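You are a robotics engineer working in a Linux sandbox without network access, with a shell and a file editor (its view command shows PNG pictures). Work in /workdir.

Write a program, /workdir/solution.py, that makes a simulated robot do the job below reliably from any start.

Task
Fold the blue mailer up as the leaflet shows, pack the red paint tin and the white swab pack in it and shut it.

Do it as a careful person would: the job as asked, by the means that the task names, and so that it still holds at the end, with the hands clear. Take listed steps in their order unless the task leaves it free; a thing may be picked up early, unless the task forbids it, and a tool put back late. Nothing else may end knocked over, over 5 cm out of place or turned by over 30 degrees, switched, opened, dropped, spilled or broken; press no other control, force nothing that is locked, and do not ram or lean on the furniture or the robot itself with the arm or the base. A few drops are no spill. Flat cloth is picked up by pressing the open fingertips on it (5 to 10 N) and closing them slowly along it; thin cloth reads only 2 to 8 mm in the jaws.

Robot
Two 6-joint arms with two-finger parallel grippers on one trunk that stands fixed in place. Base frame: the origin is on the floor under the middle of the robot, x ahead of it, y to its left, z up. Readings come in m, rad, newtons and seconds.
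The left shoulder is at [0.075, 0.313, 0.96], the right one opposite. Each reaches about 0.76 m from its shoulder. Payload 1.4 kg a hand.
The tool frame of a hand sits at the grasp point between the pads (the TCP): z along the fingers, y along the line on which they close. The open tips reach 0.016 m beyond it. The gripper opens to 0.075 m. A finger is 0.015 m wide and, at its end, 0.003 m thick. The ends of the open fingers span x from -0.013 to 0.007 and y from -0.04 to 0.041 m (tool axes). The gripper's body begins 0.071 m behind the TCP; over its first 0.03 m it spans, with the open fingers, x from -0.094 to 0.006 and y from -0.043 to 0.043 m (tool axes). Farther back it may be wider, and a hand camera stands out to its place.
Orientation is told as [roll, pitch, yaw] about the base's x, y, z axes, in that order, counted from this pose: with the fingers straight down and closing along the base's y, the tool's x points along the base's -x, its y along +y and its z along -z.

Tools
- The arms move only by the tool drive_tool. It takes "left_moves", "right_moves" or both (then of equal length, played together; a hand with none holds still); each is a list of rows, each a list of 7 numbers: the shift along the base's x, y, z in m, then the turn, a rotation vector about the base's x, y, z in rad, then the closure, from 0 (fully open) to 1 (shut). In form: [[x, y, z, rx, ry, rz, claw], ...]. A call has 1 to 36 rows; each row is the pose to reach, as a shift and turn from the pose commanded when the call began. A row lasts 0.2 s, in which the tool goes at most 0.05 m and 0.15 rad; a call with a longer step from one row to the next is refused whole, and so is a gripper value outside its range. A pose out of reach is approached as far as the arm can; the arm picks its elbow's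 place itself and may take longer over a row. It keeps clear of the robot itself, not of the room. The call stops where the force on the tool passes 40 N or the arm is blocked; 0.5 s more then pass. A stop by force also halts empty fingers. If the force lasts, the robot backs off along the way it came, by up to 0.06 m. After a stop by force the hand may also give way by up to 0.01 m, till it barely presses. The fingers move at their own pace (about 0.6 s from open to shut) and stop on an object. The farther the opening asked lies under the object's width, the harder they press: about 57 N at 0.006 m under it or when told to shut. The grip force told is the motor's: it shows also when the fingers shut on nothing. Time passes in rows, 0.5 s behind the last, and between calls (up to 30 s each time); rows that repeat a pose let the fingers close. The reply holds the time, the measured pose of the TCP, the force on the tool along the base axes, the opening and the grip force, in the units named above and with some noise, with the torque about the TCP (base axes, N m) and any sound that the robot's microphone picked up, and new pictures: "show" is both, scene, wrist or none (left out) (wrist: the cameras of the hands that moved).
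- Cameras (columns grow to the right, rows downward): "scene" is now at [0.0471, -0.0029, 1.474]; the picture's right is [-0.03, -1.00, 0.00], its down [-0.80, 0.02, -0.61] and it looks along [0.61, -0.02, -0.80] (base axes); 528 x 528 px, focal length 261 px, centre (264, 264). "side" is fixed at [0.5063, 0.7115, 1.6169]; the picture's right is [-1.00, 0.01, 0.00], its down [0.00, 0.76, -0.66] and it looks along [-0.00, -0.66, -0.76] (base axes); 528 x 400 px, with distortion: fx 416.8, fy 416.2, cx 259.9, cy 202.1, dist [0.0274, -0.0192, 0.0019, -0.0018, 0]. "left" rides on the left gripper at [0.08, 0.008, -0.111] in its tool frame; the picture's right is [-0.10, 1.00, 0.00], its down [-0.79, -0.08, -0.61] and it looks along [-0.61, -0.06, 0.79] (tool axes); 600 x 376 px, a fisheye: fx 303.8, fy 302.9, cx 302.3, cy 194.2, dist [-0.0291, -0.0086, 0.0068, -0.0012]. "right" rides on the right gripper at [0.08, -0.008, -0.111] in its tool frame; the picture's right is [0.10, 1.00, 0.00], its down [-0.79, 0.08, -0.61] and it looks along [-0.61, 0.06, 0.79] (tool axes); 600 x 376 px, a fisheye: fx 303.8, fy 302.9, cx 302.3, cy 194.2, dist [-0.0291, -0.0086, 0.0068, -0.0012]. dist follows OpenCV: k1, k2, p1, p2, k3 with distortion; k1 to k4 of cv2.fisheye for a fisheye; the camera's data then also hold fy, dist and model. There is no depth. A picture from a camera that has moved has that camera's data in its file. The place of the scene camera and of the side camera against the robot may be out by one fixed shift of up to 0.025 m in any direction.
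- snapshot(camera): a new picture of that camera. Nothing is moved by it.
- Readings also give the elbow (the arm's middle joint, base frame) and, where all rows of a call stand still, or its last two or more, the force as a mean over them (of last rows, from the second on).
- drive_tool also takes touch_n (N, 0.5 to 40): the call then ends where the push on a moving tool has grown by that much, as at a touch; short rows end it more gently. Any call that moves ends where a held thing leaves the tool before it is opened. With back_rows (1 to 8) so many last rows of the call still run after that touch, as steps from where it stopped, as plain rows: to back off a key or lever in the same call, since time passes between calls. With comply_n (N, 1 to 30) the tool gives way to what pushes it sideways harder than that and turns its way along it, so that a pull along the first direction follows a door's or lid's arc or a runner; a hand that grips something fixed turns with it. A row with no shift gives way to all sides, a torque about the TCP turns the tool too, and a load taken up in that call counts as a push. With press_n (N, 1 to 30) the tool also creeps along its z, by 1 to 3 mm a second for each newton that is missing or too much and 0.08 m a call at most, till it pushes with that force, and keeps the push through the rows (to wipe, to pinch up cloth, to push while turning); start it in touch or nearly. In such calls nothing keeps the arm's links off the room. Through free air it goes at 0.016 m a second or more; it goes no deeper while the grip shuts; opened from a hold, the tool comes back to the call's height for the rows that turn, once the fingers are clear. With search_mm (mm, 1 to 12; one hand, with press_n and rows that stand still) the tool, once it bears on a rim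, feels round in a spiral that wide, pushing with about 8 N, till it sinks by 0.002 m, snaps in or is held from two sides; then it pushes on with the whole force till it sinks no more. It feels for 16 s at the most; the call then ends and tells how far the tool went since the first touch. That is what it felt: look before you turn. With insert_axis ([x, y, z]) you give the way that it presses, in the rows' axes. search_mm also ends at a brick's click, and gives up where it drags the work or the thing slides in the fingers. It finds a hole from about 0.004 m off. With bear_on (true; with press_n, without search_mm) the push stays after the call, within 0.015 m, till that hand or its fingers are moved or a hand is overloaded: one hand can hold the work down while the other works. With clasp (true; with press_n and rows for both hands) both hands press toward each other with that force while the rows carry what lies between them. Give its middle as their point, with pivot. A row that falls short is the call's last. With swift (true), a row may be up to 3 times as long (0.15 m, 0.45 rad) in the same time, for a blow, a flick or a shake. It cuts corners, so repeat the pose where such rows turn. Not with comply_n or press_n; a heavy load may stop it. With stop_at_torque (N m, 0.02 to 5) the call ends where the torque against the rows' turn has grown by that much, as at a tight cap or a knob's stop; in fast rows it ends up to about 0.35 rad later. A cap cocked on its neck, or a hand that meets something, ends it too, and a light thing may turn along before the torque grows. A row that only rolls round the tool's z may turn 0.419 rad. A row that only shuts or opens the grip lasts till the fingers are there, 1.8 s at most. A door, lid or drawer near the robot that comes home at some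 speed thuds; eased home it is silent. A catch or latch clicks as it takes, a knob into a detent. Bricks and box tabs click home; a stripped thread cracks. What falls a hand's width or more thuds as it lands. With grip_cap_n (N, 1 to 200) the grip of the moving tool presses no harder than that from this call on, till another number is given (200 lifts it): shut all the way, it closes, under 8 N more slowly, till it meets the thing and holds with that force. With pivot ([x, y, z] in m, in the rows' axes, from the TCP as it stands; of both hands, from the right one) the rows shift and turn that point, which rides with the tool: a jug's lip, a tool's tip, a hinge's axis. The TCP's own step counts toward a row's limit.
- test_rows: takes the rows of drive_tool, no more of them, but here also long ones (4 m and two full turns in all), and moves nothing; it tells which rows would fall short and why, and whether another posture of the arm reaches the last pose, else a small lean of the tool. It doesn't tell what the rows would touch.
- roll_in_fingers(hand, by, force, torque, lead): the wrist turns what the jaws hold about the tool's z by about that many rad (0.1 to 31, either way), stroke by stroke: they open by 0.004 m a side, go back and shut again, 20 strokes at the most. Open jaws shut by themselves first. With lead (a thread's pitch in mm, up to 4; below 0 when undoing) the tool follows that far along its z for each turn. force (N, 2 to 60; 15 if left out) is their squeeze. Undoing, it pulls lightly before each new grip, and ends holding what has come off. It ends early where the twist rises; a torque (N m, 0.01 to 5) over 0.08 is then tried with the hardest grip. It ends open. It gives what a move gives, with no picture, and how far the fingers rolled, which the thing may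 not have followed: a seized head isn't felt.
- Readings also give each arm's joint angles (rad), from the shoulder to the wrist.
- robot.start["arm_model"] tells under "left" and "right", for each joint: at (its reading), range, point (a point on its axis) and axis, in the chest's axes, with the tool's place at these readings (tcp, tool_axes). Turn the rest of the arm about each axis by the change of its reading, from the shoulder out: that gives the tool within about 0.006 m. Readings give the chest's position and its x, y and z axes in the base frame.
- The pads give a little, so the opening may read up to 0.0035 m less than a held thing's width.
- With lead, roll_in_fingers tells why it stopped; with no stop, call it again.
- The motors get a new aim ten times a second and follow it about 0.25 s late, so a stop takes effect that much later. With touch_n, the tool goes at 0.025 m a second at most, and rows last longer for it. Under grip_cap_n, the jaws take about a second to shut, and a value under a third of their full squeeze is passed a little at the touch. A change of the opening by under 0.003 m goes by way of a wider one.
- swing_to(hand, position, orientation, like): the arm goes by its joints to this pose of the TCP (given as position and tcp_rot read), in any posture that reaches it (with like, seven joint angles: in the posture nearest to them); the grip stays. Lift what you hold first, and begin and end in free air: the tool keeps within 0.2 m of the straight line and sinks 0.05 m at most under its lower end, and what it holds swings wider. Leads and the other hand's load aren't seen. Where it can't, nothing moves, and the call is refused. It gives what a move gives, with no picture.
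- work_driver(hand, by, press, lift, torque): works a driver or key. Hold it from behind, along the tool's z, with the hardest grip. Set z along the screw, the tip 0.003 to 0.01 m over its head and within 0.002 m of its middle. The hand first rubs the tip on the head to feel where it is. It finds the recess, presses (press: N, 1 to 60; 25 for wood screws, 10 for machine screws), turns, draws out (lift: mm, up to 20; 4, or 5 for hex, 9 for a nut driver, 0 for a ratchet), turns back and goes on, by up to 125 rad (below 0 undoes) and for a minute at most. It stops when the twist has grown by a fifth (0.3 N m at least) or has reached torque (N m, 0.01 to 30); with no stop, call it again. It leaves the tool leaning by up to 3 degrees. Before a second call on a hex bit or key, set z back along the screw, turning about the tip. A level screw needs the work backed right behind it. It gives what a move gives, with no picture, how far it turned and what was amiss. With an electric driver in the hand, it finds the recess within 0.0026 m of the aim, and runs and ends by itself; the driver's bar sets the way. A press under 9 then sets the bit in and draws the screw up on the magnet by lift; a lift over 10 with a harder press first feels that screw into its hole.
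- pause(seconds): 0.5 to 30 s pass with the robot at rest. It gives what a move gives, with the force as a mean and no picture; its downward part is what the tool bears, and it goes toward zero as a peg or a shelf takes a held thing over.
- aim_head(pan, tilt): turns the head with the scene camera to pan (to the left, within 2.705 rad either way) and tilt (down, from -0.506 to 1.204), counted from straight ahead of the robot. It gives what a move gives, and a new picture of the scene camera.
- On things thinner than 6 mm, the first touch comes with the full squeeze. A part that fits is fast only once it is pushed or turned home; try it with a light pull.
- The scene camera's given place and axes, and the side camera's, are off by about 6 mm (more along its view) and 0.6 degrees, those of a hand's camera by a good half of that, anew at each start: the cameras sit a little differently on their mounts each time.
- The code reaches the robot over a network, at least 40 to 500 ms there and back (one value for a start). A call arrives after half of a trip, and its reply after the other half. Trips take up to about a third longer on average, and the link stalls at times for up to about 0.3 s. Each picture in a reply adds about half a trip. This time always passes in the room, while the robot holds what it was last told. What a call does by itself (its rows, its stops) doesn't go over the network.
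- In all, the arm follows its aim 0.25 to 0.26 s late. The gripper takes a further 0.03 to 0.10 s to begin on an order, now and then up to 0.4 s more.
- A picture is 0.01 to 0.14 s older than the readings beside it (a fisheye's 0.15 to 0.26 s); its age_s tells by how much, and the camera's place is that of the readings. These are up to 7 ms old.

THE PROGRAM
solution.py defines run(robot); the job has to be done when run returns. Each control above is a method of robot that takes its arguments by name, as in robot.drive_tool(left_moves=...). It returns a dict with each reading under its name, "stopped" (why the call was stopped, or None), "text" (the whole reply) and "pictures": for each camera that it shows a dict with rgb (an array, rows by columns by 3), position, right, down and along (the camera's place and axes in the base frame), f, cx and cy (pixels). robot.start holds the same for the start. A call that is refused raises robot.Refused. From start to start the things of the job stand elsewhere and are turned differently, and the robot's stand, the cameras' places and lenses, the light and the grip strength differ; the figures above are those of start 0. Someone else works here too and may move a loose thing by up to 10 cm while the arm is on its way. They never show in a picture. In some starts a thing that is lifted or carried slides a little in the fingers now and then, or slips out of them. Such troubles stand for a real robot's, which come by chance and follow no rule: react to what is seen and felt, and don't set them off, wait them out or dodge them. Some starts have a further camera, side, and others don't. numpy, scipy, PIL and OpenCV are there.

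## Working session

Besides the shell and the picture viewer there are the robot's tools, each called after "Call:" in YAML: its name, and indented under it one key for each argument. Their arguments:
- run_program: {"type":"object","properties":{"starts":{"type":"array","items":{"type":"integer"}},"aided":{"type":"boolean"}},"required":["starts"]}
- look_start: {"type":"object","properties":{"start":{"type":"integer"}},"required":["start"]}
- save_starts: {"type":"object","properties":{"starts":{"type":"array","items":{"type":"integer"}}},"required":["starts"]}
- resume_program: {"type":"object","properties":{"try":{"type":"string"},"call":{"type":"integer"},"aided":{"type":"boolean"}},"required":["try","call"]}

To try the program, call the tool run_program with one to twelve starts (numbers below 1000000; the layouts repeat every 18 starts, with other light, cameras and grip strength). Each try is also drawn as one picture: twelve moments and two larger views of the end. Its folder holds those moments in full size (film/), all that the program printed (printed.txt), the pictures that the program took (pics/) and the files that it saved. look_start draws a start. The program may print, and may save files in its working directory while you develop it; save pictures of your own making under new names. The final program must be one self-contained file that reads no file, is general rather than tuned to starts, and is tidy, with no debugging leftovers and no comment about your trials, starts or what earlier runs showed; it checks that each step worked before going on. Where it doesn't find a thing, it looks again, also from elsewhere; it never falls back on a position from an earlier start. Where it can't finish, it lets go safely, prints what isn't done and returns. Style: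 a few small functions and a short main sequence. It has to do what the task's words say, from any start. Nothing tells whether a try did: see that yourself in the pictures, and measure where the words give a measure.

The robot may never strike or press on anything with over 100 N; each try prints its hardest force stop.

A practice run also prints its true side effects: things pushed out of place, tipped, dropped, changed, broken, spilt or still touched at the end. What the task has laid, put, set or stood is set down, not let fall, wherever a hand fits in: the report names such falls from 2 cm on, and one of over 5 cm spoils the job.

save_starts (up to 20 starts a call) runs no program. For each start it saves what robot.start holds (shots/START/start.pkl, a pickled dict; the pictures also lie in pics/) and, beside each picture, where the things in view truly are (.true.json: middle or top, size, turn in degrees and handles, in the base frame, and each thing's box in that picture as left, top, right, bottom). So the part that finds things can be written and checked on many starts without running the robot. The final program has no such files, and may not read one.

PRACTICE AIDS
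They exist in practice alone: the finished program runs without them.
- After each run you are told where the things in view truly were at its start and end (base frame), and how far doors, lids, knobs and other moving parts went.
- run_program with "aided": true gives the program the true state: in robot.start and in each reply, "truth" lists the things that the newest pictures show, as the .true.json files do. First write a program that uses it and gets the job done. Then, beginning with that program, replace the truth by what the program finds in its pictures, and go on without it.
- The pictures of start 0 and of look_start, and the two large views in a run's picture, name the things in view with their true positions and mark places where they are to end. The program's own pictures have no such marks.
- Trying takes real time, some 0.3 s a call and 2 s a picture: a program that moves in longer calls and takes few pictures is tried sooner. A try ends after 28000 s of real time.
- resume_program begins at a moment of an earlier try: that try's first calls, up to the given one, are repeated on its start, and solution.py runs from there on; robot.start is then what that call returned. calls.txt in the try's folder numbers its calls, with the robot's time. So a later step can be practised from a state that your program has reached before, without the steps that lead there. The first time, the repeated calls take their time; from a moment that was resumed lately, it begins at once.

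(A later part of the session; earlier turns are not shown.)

```bash
cd /workdir; cat dev/core.py
```

```text
import contextlib
import copy
import re

import cv2
import numpy as np
from scipy.ndimage import map_coordinates
from scipy.spatial.transform import Rotation

HANDS = ('left', 'right')
SIDE = {'left': -1, 'right': 1}
DOWN = np.diag([-1.0, 1.0, -1.0])
UP = np.array([0.0, 0.0, 1.0])
TIP = (0, 0, 16)
OPEN = 75.0
APEX_X, APEX_Y = 5.0, 2.0


class Trouble(Exception):
    """A step of the job could not be done."""


class Mishap(Trouble):
    """A try has gone wrong; it can be made again."""


# ---------------------------------------------------------------- geometry

def cross(a, b):
    a, b = np.asarray(a, float), np.asarray(b, float)
    return a[..., [1, 2, 0]] * b[..., [2, 0, 1]] - a[..., [2, 0, 1]] * b[..., [1, 2, 0]]


def turn(degrees):
    """Rotation matrix of a rotation vector given in degrees."""
    return cv2.Rodrigues(np.radians(np.array(degrees, float)))[0]


def turn_of(matrix):
    return np.degrees(Rotation.from_matrix(matrix).as_rotvec())


def tool(yaw=0, pitch=0, tilt=0):
    """Hand orientation in the mailer's frame. At zero the fingers point down and close along u,
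    with the camera in front. pitch swings the fingertips toward +v, tilt toward +u."""
    return turn([0, -tilt, 0]) @ turn([pitch, 0, 0]) @ turn([0, 0, 90 + yaw]) @ DOWN


class Way:
    """A point of a path: the point `at` of the tool goes to `place` and presses there with `force`."""

    def __init__(self, place, hand, gap=0, force=(0, 0, 0), at=TIP):
        self.place, self.force, self.at = (np.array(vector, float) for vector in (place, force, at))
        self.hand, self.gap = hand, gap

    def but(self, **changes):
        return Way(**{**vars(self), **changes})

    def moved(self, *shift, **changes):
        return self.but(place=self.place + shift, **changes)


# ---------------------------------------------------------------- arms

class Arm:
    """Kinematics of one arm, with a model of its soft, sticky and slightly bent joints."""
    JOINTS = [0, 1, 3, 4, 5, 6]
    STIFFNESS = np.radians([65, 65, 65, 15, 10, 10])        # N m per degree
    FRICTION = np.array([0.22, 0.68, 0.5, 0.45, 0.5, 0.42])  # degrees of lag
    FLEX = np.array([0.08, 0.09, 0.04, 0.3, 0.2, 0.2])      # degrees per N m, not in the readings

    def __init__(self, name, start):
        model, chest = start['arm_model'][name], np.array(start['chest position']) * 1000
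        self.name = name
        self.zero = np.degrees(model['at'])[self.JOINTS]
        self.range = np.degrees(model['range'])[self.JOINTS]
        self.points = np.array(model['point'])[self.JOINTS] * 1000 + chest
        self.axes = np.array(model['axis'])[self.JOINTS]
        self.axes /= np.linalg.norm(self.axes, axis=1)[:, None]
        self.tcp = np.array(model['tcp']) * 1000 + chest
        self.frame = Rotation.from_matrix(np.array(model['tool_axes']).T).as_matrix()
        self.offset = np.zeros(6)
        self.gap = min(OPEN, start[name + '_width'] * 1000)
        self.read(start)
        self.relax()

    def read(self, reply):
        self.reading = np.degrees(reply[self.name + '_joint angles'])[self.JOINTS]
        self.read_pose = (np.array(reply[self.name + '_position']) * 1000,
                          Rotation.from_euler('xyz', reply[self.name + '_tcp_rot']).as_matrix() @ DOWN)
        self.width = reply[self.name + '_width'] * 1000

    def relax(self):
        """The robot has set its aim to where the hand stands."""
        self.aim, self.goal = self.read_pose, self.reading
        self.slack, self.force, self.at = np.zeros(6), np.zeros(3), np.array(TIP, float)

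    def forward(self, q):
        rot, shift, points, axes = np.eye(3), np.zeros(3), [], []
        for axis, point, angle in zip(self.axes, self.points, q - self.zero):
            points.append(rot @ point + shift)
            axes.append(rot @ axis)
            step = turn(axis * angle)
            shift, rot = shift + rot @ (point - step @ point), rot @ step
        return rot @ self.tcp + shift, rot @ self.frame, np.array(points), np.array(axes)

    def inverse(self, place, hand, q):
        """True joint angles for a pose of the TCP, and by how much it is missed.
        The elbow stays bent, because the stretched arm shakes. At a joint's limit the place counts most."""
        low, high = (self.range + [3, -3]).T + self.offset
        low[2] = 45
        free = np.ones(6, bool)
        for _ in range(40):
            p, rot, points, axes = self.forward(q)
            lever = 200 if free.all() else 40
            miss = np.r_[place - p, lever * np.radians(turn_of(hand @ rot.T))]
            jac = np.vstack([cross(axes, p - points).T, lever * axes.T]) * free
            step = np.degrees(np.linalg.solve(jac.T @ jac + 10 * np.eye(6), jac.T @ miss))
            if np.abs(step).max() < 0.003:
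                break
            blocked = ((q <= low) & (step < 0)) | ((q >= high) & (step > 0))
            free &= ~blocked
            if not blocked.any():
                q = np.clip(q + step * min(1, 20 / np.abs(step).max()), low, high)
        return q, np.linalg.norm(miss)

    def torques(self, q, force, at):
        """Joint torques that the arm's weight brings and that a force at the tool needs."""
        p, rot, points, axes = self.forward(q)
        weight = np.zeros(6)
        for mass, centre, n in ((1.0, points[1:3].mean(0), 2), (1.0, points[2:4].mean(0), 3), (0.35, points[3], 3),
                                (0.35, points[4:].mean(0), 4), (0.8, p + rot @ [-30, 0, -90], 6)):
            weight[:n] -= 9.81 * mass * cross(axes[:n], centre - points[:n])[:, 2]
        return weight / 1000, cross(axes, p + rot @ at - points) @ force / 1000

    def bent(self, q):
        """True joint angles, but for the fixed offsets."""
        weight, push = self.torques(q, self.force, self.at)
        return q + self.FLEX * (weight - push)

    def pose(self, q=None):
        """True pose of the TCP."""
        return self.forward(self.bent(self.reading if q is None else q) + self.offset)[:2]

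    def step(self, place, hand, force, at):
        """Next aim that brings the tool's point `at` truly to `place`, pressing with `force`."""
        q, miss = self.inverse(place - hand @ at, hand, self.bent(self.goal) + self.offset)
        weight, push = self.torques(q, force, at)
        goal = q - self.offset - self.FLEX * (weight - push)
        self.slack = np.clip(self.slack + (goal - self.goal) / 0.15, -1, 1)
        self.goal, self.force, self.at = goal, force, at
        aim = goal + push / self.STIFFNESS + self.FRICTION * self.slack
        return self.forward(np.clip(aim, self.range[:, 0] + 0.5, self.range[:, 1] - 0.5))[:2], miss


# ---------------------------------------------------------------- the mailer

def panels():
    """name: (parent, outward direction, distance of the crease, outline), as the blank lies flat."""
    def both(half):
        return half + [(-u, v) for u, v in half[::-1]]

    table = {
        'base': (None, None, 0, both([(98, -59), (98, 59)])),
        'front': ('base', (0, -1), 59, both([(95, -59), (95, -123), (10.5, -123), (7.5, -115.5), (0.1, -112.5)])),
        'back': ('base', (0, 1), 59, both([(95, 59), (95, 124)])),
        'lid': ('back', (0, 1), 124, both([(87, 124), (87, 239)])),
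        'tuck': ('lid', (0, 1), 239, both([(82, 239), (82, 280), (77, 291), (66, 296)]))}
    ear = [(95, 62.5), (145, 62.5), (148, 65.5), (148, 108), (124, 119.5), (95, 120.5)]
    wing = [(87, 125), (105, 131.5), (118, 143), (130, 158), (142, 177), (142, 215), (87, 231)]
    for hand, s in SIDE.items():
        for name, parent, crease, outline in (
                ('front ear', 'front', 95, [(u, -v) for u, v in ear]),
                ('back ear', 'back', 95, ear),
                ('wing', 'lid', 87, wing),
                ('outer', 'base', 98, [(98, -60), (163.3, -60), (163.3, 60), (98, 60)]),
                ('top', hand + ' outer', 163.3, [(163.3, -56.5), (170, -56.5), (170, 56.5), (163.3, 56.5)]),
                ('inner', hand + ' top', 170, [(170, -56.5), (233, -53.5), (233, 53.5), (170, 56.5)])):
            table[f'{hand} {name}'] = (parent, (s, 0), crease, [(s * u, v) for u, v in outline])
    return table


def outline_points(outline, spacing=5):
    """Points along an outline, the outward normal at each, and which of them are corners."""
    corners = np.array(outline, float)
    sense = np.sign(cv2.contourArea(corners.astype(np.float32), True))
    points, normals, is_corner = [], [], []
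    for a, b in zip(corners, np.roll(corners, -1, 0)):
        length = np.linalg.norm(b - a)
        count = max(1, round(length / spacing))
        for k in range(count):
            points.append([*(a + (b - a) * k / count), 0])
            normals.append([sense * (b - a)[1] / length, -sense * (b - a)[0] / length, 0])
            is_corner.append(k == 0)
    return np.array(points), np.array(normals), np.array(is_corner)


PANELS = panels()
CREASES = [*list(PANELS)[1:], 'base']
OUTLINES = [outline_points(panel[3]) for panel in PANELS.values()]
CORNER = np.concatenate([outline[2] for outline in OUTLINES])
CUTS = np.cumsum([len(outline[0]) for outline in OUTLINES])[:-1]


def panel_frames(angles):
    """For each panel, the rotation and shift from the flat blank to the folded mailer.
    The angle of the base tells how far the whole is tipped back on the foot of its back wall."""
    tipped, foot = turn([-angles.get('base', 0), 0, 0]), np.array([0, 59, 0])
    frames = {'base': (tipped, 1.5 * UP + foot - tipped @ foot)}
    for name in CREASES[:-1]:
        parent, (du, dv), crease, _ = PANELS[name]
        angle = angles.get(name, 0)
        rot, shift = frames[parent]
        fold, pivot = turn([dv * angle, -du * angle, 0]), crease * np.array([du, dv, 0])
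        frames[name] = rot @ fold, shift + rot @ (pivot - fold @ pivot)
    return frames


# ---------------------------------------------------------------- pictures

class Picture:
    """A camera picture, sorted into the mailer's blue, bright background and the rest."""

    def __init__(self, name, data, arm=None):
        self.name, self.data, self.arm = name, data, arm
        self.place = np.array(data['position']) * 1000
        self.axes = np.array([data['right'], data['down'], data['along']], float)
        rgb = data['rgb'].astype(np.float32)
        self.chroma = np.maximum(rgb[..., 2] - rgb[..., 0], -30)
        tint, light = (rgb[..., 2] - rgb[..., 0]) / (rgb.sum(2) + 30), rgb.sum(2)
        self.clear = np.ones(light.shape, np.uint8)
        self.dark = (tint < 0.06) & (light < 0.55 * np.percentile(light, 85))
        if arm:
            self.joints, self.width = arm.bent(arm.reading), arm.width
            self.read_pose, self.model_pose = arm.read_pose, arm.forward(arm.reading)[:2]
            self.hide_fingers()
        self.blue = ((tint > 0.09) * self.clear).astype(np.float32)
        self.ground = ((tint < 0.01) * (light > 0.4 * np.percentile(light, 80)) * self.clear).astype(np.float32)
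        _, labels, stats, _ = cv2.connectedComponentsWithStats(self.ground.astype(np.uint8))
        self.vote = (self.blue - self.ground * (stats[labels, cv2.CC_STAT_AREA] > 0.015 * light.size))[::2, ::2]

    def hide_fingers(self):
        place, hand = self.read_pose
        sections = ((16, -9, 3), (-12, -30, 9), (-37, -55, 20), (-55, -94, 28), (-80, -94, 28))
        parts = [[(x, s * (self.width / 2 + y), z) for z, back, thick in sections for x in (6, back)
                  for y in (0, thick)] for s in (-1, 1)]
        parts.append([(x, y, z) for x in (10, -94) for y in np.linspace(-58, 58, 7) for z in (-66, -105)])
        for part in parts:
            pixels = self.project(np.array(part) @ hand.T + place, self.place, self.axes)
            cv2.fillConvexPoly(self.clear, cv2.convexHull(pixels.astype(np.int32)), 0)
        self.clear = cv2.erode(self.clear, np.ones((21, 21), np.uint8))

    def fingertips(self, errors):
        """Pixels of the two fingertips, given the errors of the camera's mount."""
        place, hand = self.read_pose
        tips = np.array([(APEX_X, s * (self.width / 2 + APEX_Y), 16) for s in (-1, 1)]) @ hand.T + place
        return self.project(tips, self.place + hand @ errors[3:6], self.axes @ turn(hand @ errors[:3]).T)

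    def find_fingertips(self):
        """Pixels at which the two dark fingers end."""
        solid = cv2.morphologyEx(self.dark.astype(np.uint8), cv2.MORPH_OPEN, np.ones((3, 3), np.uint8))
        found = []
        for column, row in self.fingertips(np.zeros(6)).astype(int):
            labels = cv2.connectedComponents(solid[row - 35:row + 45, column - 40:column + 40])[1]
            rows, columns = np.nonzero(labels == np.bincount(labels[-1], minlength=2)[1:].argmax() + 1)
            top = rows <= rows.min() + 2 if len(rows) else []
            found.append((columns[top].mean() + column - 40, rows.min() + row - 35) if len(rows) else (np.nan,) * 2)
        return np.array(found)

    def camera(self, errors):
        """True place and axes of the camera, given the errors of its mount and of its arm's joints."""
        if not self.arm:
            return self.place + errors[3:6], self.axes @ turn(errors[:3]).T
        (p0, r0), (p1, r1) = self.model_pose, self.arm.forward(self.joints + errors[6:12])[:2]
        place, hand = self.read_pose
        swing = r1 @ r0.T
        return (place + p1 - p0 + swing @ (self.place - place + hand @ errors[3:6]),
                self.axes @ (swing @ turn(hand @ errors[:3])).T)

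    def project(self, points, place, axes):
        data = self.data
        x, y, z = np.moveaxis((points - place) @ axes.T, -1, 0)
        if data.get('model') == 'fisheye':
            radius = np.hypot(x, y) + 1e-9
            angle = np.arctan2(radius, z)
            scale = angle * np.polyval([*data['dist'][::-1], 1], np.minimum(angle, 1.3) ** 2) / radius
        else:
            scale = 1 / np.maximum(z, 1)
        return np.stack([data['cx'] + data['f'] * x * scale, data['cy'] + data.get('fy', data['f']) * y * scale], -1)

    def cover(self, pixels, scale=1.0):
        """Mask of the mailer's panels, whose outline points lie at these pixels."""
        mask = np.zeros(np.ceil(np.array(self.blue.shape) * scale).astype(int), np.uint8)
        for outline in np.split(np.clip(pixels * scale * 8, -3e4, 3e4).astype(np.int32), CUTS):
            cv2.fillPoly(mask, [outline], 1, shift=3)
        return mask

    def find_edges(self, pixels, normals, reach):
        """Along each normal, the distance to where blue gives way to background, and whether it does."""
        span = np.arange(-reach.max() - 4, reach.max() + 4, 0.5)
        where = pixels[:, None] + span[:, None] * normals[:, None]
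        chroma, blue, ground = (map_coordinates(layer, [where[..., 1], where[..., 0]], order=1)
                                for layer in (self.chroma, self.blue, self.ground))
        fall = (chroma[:, 6:-10] - chroma[:, 10:-6]) * (blue[:, 3:-13] > 0.5)
        fall *= (np.maximum(ground[:, 13:-3], ground[:, 16:]) > 0.5) * (np.abs(span[8:-8]) <= reach[:, None])
< truncated lines 306-400 >
...scores = [score(x) for x in tries]
                    if max(scores) > best:
                        best, self.mean = max(scores), tries[np.argmax(scores)]

    def agreement(self, picture):
        """Share of the mailer's expected shape in a picture that is blue and not background."""
        votes = picture.vote[picture.cover(self.pixels(picture, self.mean), 0.5) > 0]
        return (np.sum(votes > 0) + 1) / (np.sum(votes != 0) + 1)

    def edge_terms(self, picture, x, root, reach):
        """Misfit of the mailer's outline in a picture (pixels) and its derivative by the state."""
        pixels = self.pixels(picture, x)
        along = np.concatenate([np.roll(p, -1, 0) - p for p in np.split(pixels, CUTS)])
        normals = along[:, ::-1] * [1, -1] / (np.linalg.norm(along, axis=1)[:, None] + 1e-9)
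        normals *= np.where(((self.pixels(picture, x, 1) - pixels) * normals).sum(1) < 0, -1, 1)[:, None]
        free = 1 - picture.cover(pixels).astype(np.float32)
        use = ~CORNER & (np.linalg.norm(along, axis=1) > 0.5)
        for distance in (2.5, 5):
            use &= map_coordinates(free, (pixels + distance * normals).T[::-1], order=0) > 0
        jac = np.zeros((use.sum(), len(x)))
        if not use.any():
            return np.zeros(0), jac
        for i in np.r_[self.CAMERA[picture.name], self.SHAKE, self.TRUNK, self.POSE, self.ANGLES]:
            if self.cov[i, i] < 0.01:
                continue
            moved = self.pixels(picture, x + 0.01 * np.eye(len(x))[i])
            jac[:, i] = ((moved - pixels) * normals)[use].sum(1) / 0.01
        jac[:, self.BLEED[picture.name]] = -1
        jac, pixels = jac @ root, pixels - x[self.BLEED[picture.name]] * normals
        reach = np.minimum(reach, 3 + 3 * np.linalg.norm(jac, axis=1))
        misfit, found = picture.find_edges(pixels[use], normals[use], reach)
        return misfit[found], jac[found]

    def fit_mount(self, pictures):
        """Place a hand's camera by where it sees that hand's own open fingertips."""
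        picture, index = pictures[0], self.CAMERA[pictures[0].name][:6]
        seen = np.nanmedian([p.find_fingertips() for p in pictures], axis=0)
        expected, jac = picture.fingertips(self.mean[index]), np.zeros((4, len(self.mean)))
        for i, change in zip(index, np.eye(6)):
            jac[:, i] = (picture.fingertips(self.mean[index] + 0.1 * change) - expected).ravel() / 0.1
        misfit, spread = (seen - expected).ravel(), jac @ self.cov @ jac.T + 2 * np.eye(4)
        if misfit @ np.linalg.solve(spread, misfit) < 30:
            gain = self.cov @ jac.T @ np.linalg.inv(spread)
            self.mean, self.cov = self.mean + gain @ misfit, self.cov - gain @ jac @ self.cov

    def update(self, pictures, rough=False):
        """Fit the state to pictures. Returns how many outline points of each agree with it."""
        self.reset(self.SHAKE, 0, 0.15)
        values, vectors = np.linalg.eigh(self.cov)
        root = vectors * np.sqrt(np.maximum(values, 0))
        z = self.search(pictures, root) if rough else np.zeros(len(root))
        for reach in (18, 12, 8, 5, 3, 3)[0 if rough else 1:]:
            terms = [self.edge_terms(picture, self.mean + root @ z, root, reach) for picture in pictures]
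            misfit, jac = (np.concatenate(part) for part in zip(*terms))
            step = np.zeros(len(z))
            for _ in range(5):
                weight = 0.3 / (1 + ((misfit - jac @ step) / max(0.8, reach / 5)) ** 2) / max(1, reach / 5) ** 2
                normal = jac.T @ (jac * weight[:, None]) + np.eye(len(z))
                step = np.linalg.solve(normal, jac.T @ (weight * misfit) - z)
            z = z + step
        self.mean, self.cov = self.mean + root @ z, root @ np.linalg.solve(normal, root.T)
        return [int((np.abs(misfit) < 1.5).sum()) for misfit, _ in terms]


# ---------------------------------------------------------------- the robot

class Worker:
    """Moves both hands in the mailer's frame and keeps the belief up to date."""

    def __init__(self, robot):
        self.robot = robot
        self.arms = {name: Arm(name, robot.start) for name in HANDS}
        self.belief = Belief()
        self.reply, self.pictures = robot.start, []
        self.place, self.placed = (350, 0), False
        self.holder = self.pinch = None
        self.loose, self.clicks = [], 0

    def frame(self):
        """Origin and axes in which paths are given: the mailer's or, until it lies there, those of its work place."""
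        x = self.belief.mean.copy()
        if not self.placed:
            x[Belief.POSE[[0, 1, 3]]] = *self.place, -90
        return self.belief.frame(x)

    def tip(self, name, at=TIP):
        """Where a point of a hand truly is, in the mailer's frame."""
        (place, hand), (origin, frame) = self.arms[name].pose(), self.frame()
        return (place + hand @ at - origin) @ frame

    def here(self, name, at=None):
        """The last path point of a hand."""
        arm, (origin, frame) = self.arms[name], self.frame()
        place, hand = arm.pose(arm.goal)
        at = arm.at if at is None else np.array(at, float)
        return Way((place + hand @ at - origin) @ frame, frame.T @ hand, arm.gap, arm.force @ frame, at)

    def leg(self, ends, speed):
        """Aims, row by row, for the hands to go straight to these path points together."""
        origin, frame = self.frame()
        starts = {name: self.here(name, end.at) for name, end in ends.items()}
        swings = {name: turn_of(end.hand @ starts[name].hand.T) for name, end in ends.items()}
        count = int(np.ceil(max(max(np.linalg.norm(end.place - starts[name].place) / speed,
                                    np.linalg.norm(swings[name]) / min(6.5, speed * 0.6),
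                                    np.linalg.norm(end.force - starts[name].force) / 2.5, 0.1)
                                for name, end in ends.items())))
        rows = []
        for share in np.arange(1, count + 1) / count:
            row = {}
            for name, end in ends.items():
                arm, start = self.arms[name], starts[name]
                place = start.place + share * (end.place - start.place)
                force = start.force + share * (end.force - start.force)
                aim, miss = arm.step(origin + frame @ place, frame @ turn(share * swings[name]) @ start.hand,
                                     frame @ force, start.at)
                self.note_miss(name, miss)
                arm.gap = start.gap + share * (end.gap - start.gap)
                row[name] = (*aim, arm.gap)
            rows.append(row)
        return rows

    def note_miss(self, name, miss):
        pass

    def move(self, speed=30, hold=0, **paths):
        """Drive the hands along paths, point by point together; speed is in mm a row."""
        options = {key: paths.pop(key) for key in list(paths) if key not in HANDS}
        rows = []
        for i in range(max(map(len, paths.values()))):
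            rows += self.leg({name: path[i] for name, path in paths.items() if i < len(path)},
                             speed[min(i, len(speed) - 1)] if np.ndim(speed) else speed)
        self.play(rows + [{}] * hold, options)

    def play(self, rows, options):
        """Send rows of aims in calls that the robot accepts. Card that gives way between the fingers
        ends a call early: then go on."""
        moving = {name for row in rows for name in row} or HANDS
        for _ in range(12):
            last, fine = {name: (*arm.aim, arm.gap) for name, arm in self.arms.items()}, []
            stay, last = last, {name: last[name] for name in moving}
            for row in rows:
                row = {**last, **row}
                swings = {name: turn_of(row[name][1] @ last[name][1].T) for name in row}
                count = int(1 + max(max(np.linalg.norm(row[name][0] - last[name][0]) / 48,
                                        np.linalg.norm(swings[name]) / 8.4) for name in row))
                for share in np.arange(1, count + 1) / count:
                    fine.append({name: (last[name][0] + share * (row[name][0] - last[name][0]),
                                        turn(share * swings[name]) @ last[name][1], row[name][2]) for name in row})
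                last = row
            done = self.send(fine[:36], options)
            if done == len(fine):
                return
            rows = fine[done:]
            if self.reply['stopped']:
                moving, rows = HANDS, [{**stay, **row} for row in rows]

    def send(self, rows, options):
        """One call of the robot; returns how many of its rows are done."""
        moves = {}
        for name in rows[0]:
            place, hand = self.arms[name].aim
            moves[name + '_moves'] = [[*map(float, (row[name][0] - place) / 1000),
                                       *map(float, np.radians(turn_of(row[name][1] @ hand.T))),
                                       float(np.clip(1 - row[name][2] / OPEN, 0, 1))] for row in rows]
        reply = self.reply = self.robot.drive_tool(**moves, **options)
        self.clicks += reply['text'].count('click')
        for name, arm in self.arms.items():
            arm.read(reply)
            arm.aim = arm.read_pose if reply['stopped'] else rows[-1].get(name, arm.aim)[:2]
        early = re.search(r'row (\d+).*left the tool', reply['stopped'] or '')
        if early:
            return max(0, min(int(early[1]), len(rows)) - 2)
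        if reply['stopped']:
            for arm in self.arms.values():
                arm.relax()
        if reply['stopped'] or 'out of reach' in reply['text']:
            raise Mishap('a hand was stopped')
        return len(rows)

    def settle(self):
        """With both hands in free air, take out what is left between the aims and the hands."""
        for arm in self.arms.values():
            (p0, r0), (p1, r1) = arm.forward(arm.goal)[:2], arm.forward(arm.reading)[:2]
            if np.linalg.norm(p1 - p0) > 3.5:
                arm.aim, arm.goal = (arm.aim[0] + p1 - p0, r1 @ r0.T @ arm.aim[1]), arm.reading

    def picture(self, name):
        return Picture(name, self.robot.snapshot(camera=name)['pictures'][name], self.arms.get(name))

    def look(self, *cameras, rough=False):
        """Fit the belief to new pictures. If they do not agree with it, search again for a mailer
        that has been moved. Returns whether they agree."""
        self.pictures, fits = [self.picture(name) for name in cameras], []
        for doubt in ((0, 0), (50, 12)):
            belief = copy.deepcopy(self.belief)
            belief.loosen(*doubt)
            if not rough or any(doubt):
                belief.sweep(self.pictures)
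            support = [belief.update([picture], rough)[0] for picture in self.pictures]
            agreement = np.mean([belief.agreement(picture) for picture in self.pictures])
            fits.append((sum(support) * agreement ** 4, agreement, belief))
            self.note_fit(support, agreement)
            if agreement > 0.92:
                break
        _, agreement, belief = max(fits, key=lambda fit: fit[0])
        self.belief.mean, self.belief.cov = belief.mean, belief.cov
        self.recalibrate()
        return agreement > 0.85

    def note_fit(self, support, agreement):
        pass

    def recalibrate(self):
        for name, arm in self.arms.items():
            arm.offset = self.belief.mean[Belief.CAMERA[name][6:]]


def find_blank(worker):
    """First guess at the flat blank's pose from the scene camera, then a fit to its outline."""
    belief, picture = worker.belief, worker.picture('scene')
    count, labels, stats, _ = cv2.connectedComponentsWithStats(picture.blue.astype(np.uint8))
    if count < 2:
        return False
    rows, columns = np.nonzero(labels == 1 + stats[1:, cv2.CC_STAT_AREA].argmax())
    data = picture.data
    rays = np.c_[(columns - data['cx']) / data['f'], (rows - data['cy']) / data['f'], np.ones(len(rows))] @ picture.axes
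    depths = (belief.mean[belief.POSE[2]] - picture.place[2]) / np.minimum(rays[:, 2], -0.1)
    middle = np.average(picture.place + depths[:, None] * rays, axis=0, weights=depths ** 3)
    guesses = []
    for yaw in range(-180, 180, 6):
        x = belief.mean.copy()
        x[belief.POSE[[0, 1, 3]]] = *(middle - turn(yaw * UP) @ [0, 55, 0])[:2], yaw
        guesses.append((belief.overlap(picture, x), *x[belief.POSE[[0, 1, 3]]]))
    belief.reset(belief.POSE[[0, 1, 3]], max(guesses)[1:], [30, 30, 6])
    return belief.update([picture], rough=True)[0] > 120


# ---------------------------------------------------------------- the things to pack

ITEMS = {'tin': (120, 52, 19), 'swab pack': (82, 50, 20)}


def find_item(worker, picture, item, height=0):
    """Middle (u, v) of an item that lies at this height and the direction of its length, or None."""
    length, width, thickness = ITEMS[item]
    (origin, frame), (place, axes) = worker.frame(), worker.belief.camera(picture)
    grid = np.stack(np.meshgrid(np.arange(-700, 700, 2.0), np.arange(-300, 450, 2.0), height + thickness / 2), -1)[:, :, 0]
    points = grid @ frame.T + origin
    pixels = picture.project(points, place, axes).astype(np.float32)
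    seen = cv2.remap(picture.clear, pixels, None, cv2.INTER_NEAREST) * ((points - place) @ axes[2] > 30) > 0
    rgb = cv2.remap(cv2.blur(picture.data['rgb'], (2, 2)), pixels + 0.5, None, cv2.INTER_LINEAR).astype(np.float32)
    light = rgb.sum(2) + 30
    redness, tint = (rgb[..., 0] - rgb[..., 1]) / light, (rgb[..., 2] - rgb[..., 0]) / light
    desk = seen & (tint < -0.02) & (np.hypot(grid[..., 0], 2 * grid[..., 1] - 200) < 480)
    if desk.sum() < 500:
        return None
    redness, light = redness - np.median(redness[desk]), light / np.median(light[desk])
    if item == 'tin':
        mark = body = redness > 0.11
    else:
        mark = (redness < -0.07) & (rgb[..., 1] > rgb[..., 2] + 3)
        body = mark | (tint > np.median(tint[desk]) + 0.035) & (tint < 0.05) & (light > 0.6)
    mask = cv2.morphologyEx((body & seen).astype(np.uint8), cv2.MORPH_OPEN, np.ones((3, 3), np.uint8))
    mask = cv2.morphologyEx(mask, cv2.MORPH_CLOSE, np.ones((7, 7), np.uint8))
    best = (0.5, None)
    for contour in cv2.findContours(mask, cv2.RETR_EXTERNAL, cv2.CHAIN_APPROX_SIMPLE)[0]:
        (column, row), sides, angle = cv2.minAreaRect(contour)
        middle = grid[0, 0, :2] + [2 * column, 2 * row]
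        angle += 90 * (sides[1] > sides[0])
        eye = ((place - origin) @ frame - [*middle, height]) @ turn(angle * UP)
        misfit = np.abs(np.log((2 * np.sort(sides)[::-1] + 2) / ([length, width] + thickness * np.abs(eye[:2] / eye[2])))).sum()
        inside = cv2.drawContours(np.zeros_like(mask), [contour], 0, 1, -1) > 0 if misfit < best[0] else None
        if inside is not None and mark[inside].mean() > 0.04:
            best = misfit, (*middle, angle)
    return best[1]
```

```bash
cd /workdir; sed -n 300,405p dev/core.py; cat dev/main.py dev/devx.py dev/build.py
```

```text
        span = np.arange(-reach.max() - 4, reach.max() + 4, 0.5)
        where = pixels[:, None] + span[:, None] * normals[:, None]
        chroma, blue, ground = (map_coordinates(layer, [where[..., 1], where[..., 0]], order=1)
                                for layer in (self.chroma, self.blue, self.ground))
        fall = (chroma[:, 6:-10] - chroma[:, 10:-6]) * (blue[:, 3:-13] > 0.5)
        fall *= (np.maximum(ground[:, 13:-3], ground[:, 16:]) > 0.5) * (np.abs(span[8:-8]) <= reach[:, None])
        best = (fall / (1 + (span[8:-8] / reach[:, None]) ** 2)).argmax(1)
        return span[8:-8][best], fall.max(1) > 5


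class Belief:
    """Kalman estimate of the arms' and cameras' errors, the mailer's pose and its crease angles."""
    CAMERA = {'left': np.arange(12), 'right': np.arange(12, 24), 'scene': np.arange(24, 30)}
    SHAKE, TRUNK, POSE = np.arange(30, 36), np.arange(36, 42), np.arange(42, 46)
    BLEED = {'left': 46, 'right': 47, 'scene': 48}
    ANGLES = np.arange(49, 49 + len(CREASES))

    def __init__(self):
        hand = [0.3] * 3 + [3, 3, 5] + [2, 1, 1, 3, 2, 2.5]
        scene, trunk = [0.7] * 3 + [14] * 3, [0.5, 0.7, 3, 4, 4, 4]
        spread = hand * 2 + scene + [0] * 6 + trunk + [0, 0, 20, 0] + [0.15, 0.15, 0.3] + [0.05] * len(CREASES)
        self.mean, self.cov = np.zeros(len(spread)), np.diag(np.square(spread))
        self.mean[self.POSE] = 400, 0, 740, -90
        self.mean[list(self.BLEED.values())] = 0.1, 0.1, 1.2
        self.mean[self.TRUNK[1]] = 0.7
        self.random = np.random.default_rng(0)

    def angles(self, x=None):
        return dict(zip(CREASES, (self.mean if x is None else x)[self.ANGLES]))

    def from_room(self, place, axes, x):
        """A pose in the room, in the frame that the arms stand in."""
        swing, chest = turn(x[self.TRUNK[:3]]), 960 * UP
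        return swing @ (place - chest) + chest + x[self.TRUNK[3:]], swing @ axes

    def frame(self, x=None):
        """Origin and axes of the mailer: u to its right, v toward its lid, w up."""
        x = self.mean if x is None else x
        return self.from_room(x[self.POSE[:3]], turn(x[self.POSE[3]] * UP), x)

    def reset(self, index, value, spread):
        self.cov[index, :] = self.cov[:, index] = 0
        self.mean[index], self.cov[index, index] = value, np.square(spread)

    def expect(self, crease, angle, spread):
        self.reset(self.ANGLES[CREASES.index(crease)], angle, spread)

    def loosen(self, shift, yaw):
        index = self.POSE[[0, 1, 3]]
        self.cov[index, index] += np.square([shift, shift, yaw])

    def camera(self, picture, x=None):
        x = self.mean if x is None else x
        errors = x[self.CAMERA[picture.name]]
        if picture.arm:
            return picture.camera(errors + np.r_[np.zeros(6), x[self.SHAKE]])
        place, axes = picture.camera(errors)
        place, axes = self.from_room(place, axes.T, x)
        return place, axes.T

    def pixels(self, picture, x, outward=0):
        """Where the outlines of the panels' visible faces lie in a picture."""
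        place, axes = self.camera(picture, x)
        origin, frame = self.frame(x)
        eye, points = (place - origin) @ frame, []
        for (rot, shift), (flat, normals, _) in zip(panel_frames(self.angles(x)).values(), OUTLINES):
            face = 1.5 * np.clip((eye - shift) @ rot[:, 2] / 1.5, -1, 1)
            points.append((flat + outward * normals + face * UP) @ rot.T + shift)
        return picture.project(np.concatenate(points) @ frame.T + origin, place, axes)

    def overlap(self, picture, x):
        return float(picture.vote[picture.cover(self.pixels(picture, x), 0.5) > 0].sum())

    def search(self, pictures, root, rounds=7, count=70):
        """Rough fit: the state, in units of its spread, at which the panels best cover the blue."""
        centre, width, best = np.zeros(len(root)), 1.0, (-np.inf, None)
        for _ in range(rounds):
            tries = centre + width * self.random.standard_normal((count, len(root)))
            tries[0] = centre
            scores = np.array([sum(self.overlap(p, self.mean + root @ z) for p in pictures) for z in tries])
            order = np.argsort(-scores)
            best = max(best, (scores[order[0]], tries[order[0]]), key=lambda pair: pair[0])
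            centre, width = (tries[order[:5]].mean(0) + best[1]) / 2, width * 0.65
        return best[1]

    def sweep(self, pictures):
        """Rough fit of the mailer's pose and of its loose creases, one after the other."""
        spread, start = np.sqrt(np.diag(self.cov)), self.mean.copy()
        loose = [i for i in np.r_[self.POSE[[0, 1, 3]], self.ANGLES] if spread[i] > 1.5]
        sizes = [np.sqrt(np.sum(picture.vote > 0) + 500) for picture in pictures]

        def score(x):
            doubt = 0.1 * np.sum(((x - start)[loose] / spread[loose]) ** 2)
            return sum(self.overlap(picture, x) / size for picture, size in zip(pictures, sizes)) - doubt

        best = score(self.mean)
        for width, count in ((3, 12), (2, 8), (0.8, 4), (0.4, 4), (0.2, 2), (0.1, 2)):
            for i in sorted(loose, key=lambda i: -spread[i] * (1 + (i in self.POSE))):
                if width * spread[i] > 1.2:
                    tries = self.mean + np.outer(np.linspace(-width, width, count) * spread[i], np.arange(len(start)) == i)
                    scores = [score(x) for x in tries]
                    if max(scores) > best:
                        best, self.mean = max(scores), tries[np.argmax(scores)]

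    def agreement(self, picture):
        """Share of the mailer's expected shape in a picture that is blue and not background."""

# ---------------------------------------------------------------- main sequence

def withdraw(worker):
    """Let go of the mailer, draw both hands back along their fingers and put them aside."""
    for name in sorted(HANDS, key=lambda name: name == worker.holder):
        way = worker.here(name, TIP)
        way = way.but(place=worker.tip(name), force=np.zeros(3), gap=min(OPEN, worker.arms[name].width + 14))
        back = way.moved(*(10 * UP - 70 * way.hand[:, 2]))
        for path in ([way], [back, back.moved(SIDE[name] * 60, 0, 20)], sided(name, [ASIDE])):
            with contextlib.suppress(Mishap):
                worker.move(speed=15, hold=1, grip_cap_n=200, **{name: path})
    worker.holder = None
    worker.settle()


def attempt(worker, failure, step, *args, tries=4):
    """Make a step again until it has worked."""
    for _ in range(tries):
        try:
            if step(worker, *args):
                return
            worker.p('AGAIN', failure)
        except Mishap as mishap:
            worker.p('MISHAP', mishap)
            withdraw(worker)
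            angles = worker.belief.angles()
            review(worker, *HANDS, shift=10, yaw=5, expected={crease: angles[crease] for crease in worker.loose})
    raise Trouble(failure)


def hold_by(worker, name):
    """This hand takes the mailer by its front wall and brings it to the work place."""
    if worker.holder != name:
        take_hold(worker, name)
        review(worker, OTHER[name])
        anchor(worker, name)
        carry(worker)


def seek_blank(worker):
    for pan in (0.0, 0.3, -0.3):
        if find_blank(worker):
            return
        worker.belief = Belief()
        worker.move(**both([AWAY.moved(60, 0, 90)]), hold=1)
        worker.robot.aim_head(pan=pan, tilt=0.92)
    if not find_blank(worker):
        raise Trouble('the mailer is not to be seen')


def lay_out(worker):
    seek_blank(worker)
    x, y = worker.belief.mean[Belief.POSE[:2]]
    worker.place = np.clip(350, x - 70, x), np.clip(y, -115, 0)
    worker.move(**both([Way((200, 10, 215), tool(20, 10, 0), OPEN)]))
    calibrate(worker)
    for name, item in zip(HANDS, ITEMS):
        attempt(worker, f'the {item} is not laid aside', park, name, item)
        worker.move(**{name: lookout(name, 190, 80)}, hold=1)
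    review(worker, *HANDS)


def raise_wing(worker):
    worker.loose = ['right wing']
    slide(worker)
    squeeze_wing(worker)
    slide(worker, 40)
    return worker.belief.angles()['right wing'] > 5


def raise_back_wall(worker):
    angles = worker.belief.angles()
    if angles['back'] < 15 and angles['right wing'] < 15:
        attempt(worker, "the lid's wing is not raised", raise_wing, tries=8)
    worker.loose = ['back', 'right wing']
    if angles['back'] < 15:
        lift_lid(worker)
    overbend_back_wall(worker, angles['back'] >= 15)
    return review(worker, *HANDS, shift=5, expected={'back': 65, 'right wing': 28})['back'] > 48


def raise_front_wall(worker):
    worker.loose = ['back', 'base', 'front']
    if worker.belief.angles()['base'] < 40:
        if worker.belief.angles()['back'] < 45:
            attempt(worker, 'the back wall is not raised', raise_back_wall)
        if distance(worker) < 296:
            shove(worker, 305 - distance(worker))
        topple(worker, 'left')
        if review(worker, *HANDS, shift=6, yaw=3, expected={'back': 62, 'base': 62})['base'] < 40:
            return False
    stand_front_wall(worker, 'left')
    worker.place = max(366, worker.place[0]), worker.place[1]
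    carry(worker)
    go(worker, 'right', [ASIDE], hold=1)
    review(worker, 'right', shift=0, yaw=0, expected={'back': 60})
    return True


def fold_ears(worker, name, again=()):
    """Fold in those ears of a side that are not in yet, and those of the walls named."""
    ears = {wall: f'{name} {wall} ear' for wall in ('back', 'front')}
    worker.loose = ['back', 'front', *ears.values()]
    hold_by(worker, OTHER[name])
    due = [wall for wall, ear in ears.items() if worker.belief.angles()[ear] <= 55 or wall in again]
    for wall in due:
        fold_ear(worker, name, wall)
    worker.belief.expect('back', worker.belief.angles()['back'], 5)
    angles = review(worker, name, shift=4, expected={ears[wall]: 88 for wall in due})
    anchor(worker, worker.holder)
    carry(worker)
    return all(angles[ear] > 55 for ear in ears.values())


def clear_wing(worker, name):
    worker.loose = ['front', name + ' wing']
    hold_by(worker, OTHER[name])
    for _ in range(3):
        if open_wing(worker, name):
            return


def roll_side(worker, name, first):
    if locked(worker, name):
        return True
    if worker.belief.angles()[name + ' outer'] > 47:
        raise Trouble(f'the {name} side wall has sprung open')
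    clear_wing(worker, name)
    if not first:
        attempt(worker, f'the {name} ears are not folded in', fold_ears, name, ['front'])
    worker.loose = ['back', 'front', name + ' outer']
    get_under_side(worker, name)
    if first:
        prebend_side(worker, name)
        turn_over_propped(worker, name)
    else:
        turn_over(worker, name)
    lock_side(worker, name)
    if not locked(worker, name):
        raise Mishap('the tabs have not clicked')
    review(worker, name, yaw=1)
    return True


def make_room(worker):
    """Bring the open box to where it is packed, and let go of it."""
    clear_wing(worker, 'right')
    worker.loose = []
    x, y = worker.place
    worker.place = max(380, x), min(0, y + 50)
    carry(worker)
    release_front(worker)
    review(worker, *HANDS, yaw=1)
    worker.move(**both([AWAY]))
    return True


def fold_lid_wing(worker, name, stiff):
    worker.loose = ['lid', name + ' wing']
    hold_by(worker, OTHER[name])
    fold_wing(worker, name, stiff)
    return review(worker, name, shift=0, yaw=0, expected={name + ' wing': 60}, spread=28)[name + ' wing'] > 78


def fold_tuck_flap(worker):
    worker.loose = ['lid', 'tuck']
    hold_by(worker, 'right')
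    fold_tuck(worker, 'left')
    release_front(worker)
    crease_lid(worker, 'left')
    return review(worker, 'left', shift=5, expected={'lid': 22, 'tuck': 50}, spread=9)['tuck'] > 25


def shut(worker):
    worker.loose, angles = ['lid', 'tuck'], worker.belief.angles()
    if angles['back'] + angles['lid'] > 132:
        raise Trouble('the lid is not shut')
    shut_lid(worker)
    angles = review(worker, *HANDS, shift=5, expected={'lid': 76, 'tuck': 80}, spread=14)
    worker.snap('side')
    return angles['back'] + angles['lid'] > 163


STEPS = (('the back wall is not raised', raise_back_wall),
         ('the front wall is not raised', raise_front_wall),
         ('the right ears are not folded in', fold_ears, 'right'),
         ('the left ears are not folded in', fold_ears, 'left'),
         ('the left side wall is not locked', roll_side, 'left', True),
         ('the right side wall is not locked', roll_side, 'right', False),
         ('the box is not ready for packing', make_room),
         ('the tin is not packed', pack, 'left', 'tin', 3),
         ('the swab pack is not packed', pack, 'right', 'swab pack', 22),
         ("the lid's right wing is not folded", fold_lid_wing, 'right', False),
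         ("the lid's left wing is not folded", fold_lid_wing, 'left', True),
         ('the tuck flap is not folded', fold_tuck_flap),
         ('the lid is not shut', shut))


def run(robot):
    worker = Worker(robot)
    try:
        if not FIRST: lay_out(worker)
        for failure, *step in STEPS[max(0, FIRST - 1):LAST]:
            worker.p('==', step[0].__name__, *step[1:])
            attempt(worker, failure, *step)
    except Trouble as trouble:
        worker.p('TROUBLE', trouble)
        print('Not done:', trouble)
        withdraw(worker)


# ---------------------------------------------------------------- dev hooks
import pickle, time
cv2.setNumThreads(1); T0 = time.time()
np.set_printoptions(precision=1, suppress=True, linewidth=200)
_Worker = Worker
class Worker(_Worker):
    def __init__(s, robot):
        s.out = open('out.txt', 'w'); s.states = {}; s.pics = []; s.t = robot.start['time']; s.dry = 'DRY' in globals(); s.tr = {}; s.misses = {}; s.clicks = 0; s.cams = ['scene', 'left', 'right'] + ['side'] * ('side' in robot.start['pictures'])
        if 'STATE' in globals():
            s.robot = robot; d = pickle.loads(STATE[min(STATE, key=lambda k: abs(k - s.t))]); s.arms = {}; s.belief = Belief(); n = len(d['B'][0]); s.belief.mean[:n], s.belief.cov[:n, :n] = d['B']
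            for h in HANDS: s.arms[h] = Arm.__new__(Arm); s.arms[h].__dict__.update(d[h])
            s.place, s.placed, s.reply = (380, 0), True, robot.start; s.__dict__.update(d.get('extra', {}))
            if hasattr(s, 'pinch_'): s.pinch = Way(**s.pinch_)
        else: _Worker.__init__(s, robot)
        s.truth(robot.start)
        if not hasattr(s, 'holder'): s.holder = None
        if s.dry:
          for t in DRY_TRUTH: s.tr.setdefault(t['name'], t)
          SPOTS.update({k: (np.array(s.tr[n]['centre']) * 1000, s.tr[n]['yaw']) for k, n in (('tin', 'red paint tin'), ('swab pack', 'white swab pack'))})
    def p(s, *a): print(*a, file=s.out, flush=True)
    def truth(s, r):
        t = r.get('truth') or []
        s.seen = {x['name']: x for x in (t['things'] if isinstance(t, dict) else t)}; s.tr.update(s.seen)
    def save(s):
        if s.dry: return
        ex = {k: v for k, v in s.__dict__.items() if k in ('memo','holder','place','placed','variant','loose')}
        if getattr(s, 'pinch', None): ex['pinch_'] = vars(s.pinch)
        s.states[round(s.t, 1)] = pickle.dumps(dict(B=(s.belief.mean, s.belief.cov), extra=ex, **{h: s.arms[h].__dict__ for h in HANDS}))
        if not s.__dict__.get('sf'): s.sf = open('states.pkl', 'wb')
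        pickle.dump({round(s.t, 1): s.states.pop(round(s.t, 1))}, s.sf); s.sf.flush()
    def note_miss(s, name, miss):
        if miss > 1: s.misses[name] = max(s.misses.get(name, 0), miss)
    def send(s, rows, options):
        try: done = _Worker.send(s, rows, options); err = None
        except Trouble as e: err = e
        r = s.reply; s.t = r['time']; fr = s.frame()[1]
        f = lambda v: ','.join('%.0f' % x for x in v).replace('-0', '0'); line = f't={s.t:.1f}/{time.time() - T0:.0f}'
        for h in rows[0]:
            w = s.here(h); a = s.arms[h]; held = h == getattr(s, 'holder', None) and len(rows[0]) > 1
            line += f" {h[0].upper()}" + ('' if held else f" {f(s.tip(h, w.at))}") + f" e {f(s.tip(h, w.at) - w.place)}" + ('' if held else f" F {f(-np.array(r[h + '_contact_force']) @ fr)} w{a.width:.1f}") + (' MISS %.0f' % s.misses.pop(h) if h in s.misses else '')
        s.p(line)
        extra = [l[:230] for l in r['text'].split('\n') if l and not l.startswith(('left_', 'right_', 'time', 'chest', 'head', 'stops so far', 'left joints', 'right joints', 'stopped in'))]
        if extra or r['stopped']: s.p('   >>', (r['stopped'] or '')[:200], extra)
        s.save()
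        if err: raise err
        if time.time() > globals().get('GUARD', 1e12): raise Trouble('wall clock')
        return done
    def picture(s, name):
        if s.dry: return None
        r = s.robot.snapshot(camera=name); s.truth(r); s.last_pic = p = Picture(name, r['pictures'][name], s.arms.get(name))
        s.pics.append(p); s.allseen.update(s.seen); return p
    allseen = {}; oldT = {}
    def note_fit(s, support, agreement): s.fits.append('%s%.2f' % (str(support).replace(' ', ''), agreement))
    def angles_true(s):
        d = {n[12:].replace(' wall', '').replace(' lid wing', ' wing').replace(' flap', ''): t['now'] for n, t in s.allseen.items() if 'now' in t}
        if 'blue mailer' in s.allseen: d['base'] = s.allseen['blue mailer'].get('tilt', 0)
        return d
    def look(s, *cams, **kw):
        if s.dry:
            for k, v in s.belief.angles().items():
                if 'wing' in k and v == 60 or k == 'lid' and v == 76: s.belief.expect(k, 90, 2)
            s.pictures = []; return True
        s.allseen = {}; s.pics = []; s.fits = []; before = (s.belief.mean.copy(), s.belief.cov.copy())
        sup = _Worker.look(s, *cams, **kw); m = s.allseen.get('blue mailer', {}); T = s.angles_true(); A = s.belief.angles()
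        s.p('LOOK %.0f' % s.t, ''.join(c[0] for c in cams), *s.fits, s.belief.mean[Belief.POSE[[0, 1, 3]]].round(), 'T', *[round(x * 1000) for x in m.get('centre', [])[:2]], m.get('yaw'), ' '.join(f"{''.join(x[0] for x in k.split()) if ' ' in k else k}={A[k]:.0f}/{T[k]:.0f}" for k in CREASES if k in T and (abs(A[k] - T[k]) > 4 or abs(T[k] - s.oldT.get(k, 0)) > 2))); s.oldT.update(T)
        s.n = getattr(s, 'n', 0) + 1
        pickle.dump(dict(before=before, after=s.belief.mean, T=T, m=m, kw=kw, pics=[(p.name, p.data, dict(p.arm.__dict__) if p.arm else None) for p in s.pics]), open(f'look{s.t:06.1f}_{s.n}.pkl', 'wb'))
        s.save(); return sup
    def snap(s, *cams):
        if s.dry: return
        s.allseen = {}
        for c in [c if c in s.cams else 'scene' for c in cams]: s.truth(s.robot.snapshot(camera=c)); s.allseen.update(s.seen)
        m = s.allseen.get('blue mailer', {})
        T = s.angles_true(); old = s.oldT; new = {k: v for k, v in sorted(T.items()) if abs(v - old.get(k, 0)) > 2}; old.update(new)
        s.p('SNAP %.0f' % s.t, *[round(x * 1000) for x in m.get('centre', [])[:2]], m.get('yaw'), ' '.join(f"{''.join(x[0] for x in k.split()) if ' ' in k else k}={v:.0f}" for k, v in new.items()))
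_find_blank = find_blank
def find_blank(w):
    if w.dry:
        m = w.tr['blue mailer']; w.belief.mean[Belief.POSE] = m['centre'][0] * 1000, m['centre'][1] * 1000, 740, m['yaw']; return True
    ok = _find_blank(w); m = w.tr.get('blue mailer', {}); w.p('FIND', ok, w.belief.mean[Belief.POSE], m.get('centre'), m.get('yaw')); return ok

if 'DRY' in globals(): Belief.fit_mount = lambda *a: None
HINT = {}
def hint(way, **angles):
    HINT[tuple(np.round(np.abs(way.place), 3))] = {k.replace('_', ' '): v for k, v in angles.items()}; return way

if 'DRY' in globals():
    SPOTS = {}
    def find_item(worker, picture, item, height=0):
        o, f = worker.frame(); p, yaw = SPOTS[item]; q = (p - o) @ f
        return q[0], q[1], yaw - np.degrees(np.arctan2(f[1, 0], f[0, 0]))

FIRST, LAST = int(globals().get('FIRST', 0)), int(globals().get('LAST', 99))
# python3 dev/build.py EXP [RUN TIME]... [GUARD=minutes] [FIRST=n] [LAST=n] -> solution.py = core + devx + steps + EXP
import sys,pickle,glob,os,time
rd=lambda n: open(f'/workdir/dev/{n}.py').read()
opt=dict(a.split('=') for a in sys.argv[1:] if '=' in a); args=[a for a in sys.argv[1:] if '=' not in a]
src=rd('core')+rd('devx'); states={}
for run,t in zip(args[1::2],args[2::2]):
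    d=sorted(glob.glob(f'/workdir/runs/{run}*'))[0]; st={}; f=open(d+'/states.pkl','rb')
    try:
        while 1: st.update(pickle.load(f))
    except EOFError: pass
    t=float(t); k=min(st,key=lambda x:abs(x-t)); states[k]=st[k]
    print(os.path.basename(d),k,[l.strip() for l in open(d+'/calls.txt') if abs(float(l.split()[1])-k)<0.11])
if states: src+=f'\nSTATE={states!r}\n'
for k,v in opt.items(): src+=f"\n{k} = {time.time()+60*float(v) if k=='GUARD' else v}\n"
open('/workdir/solution.py','w').write(src+rd('steps')+'\n'+'\n'.join(rd(n) for n in args[0].split('+')))
```

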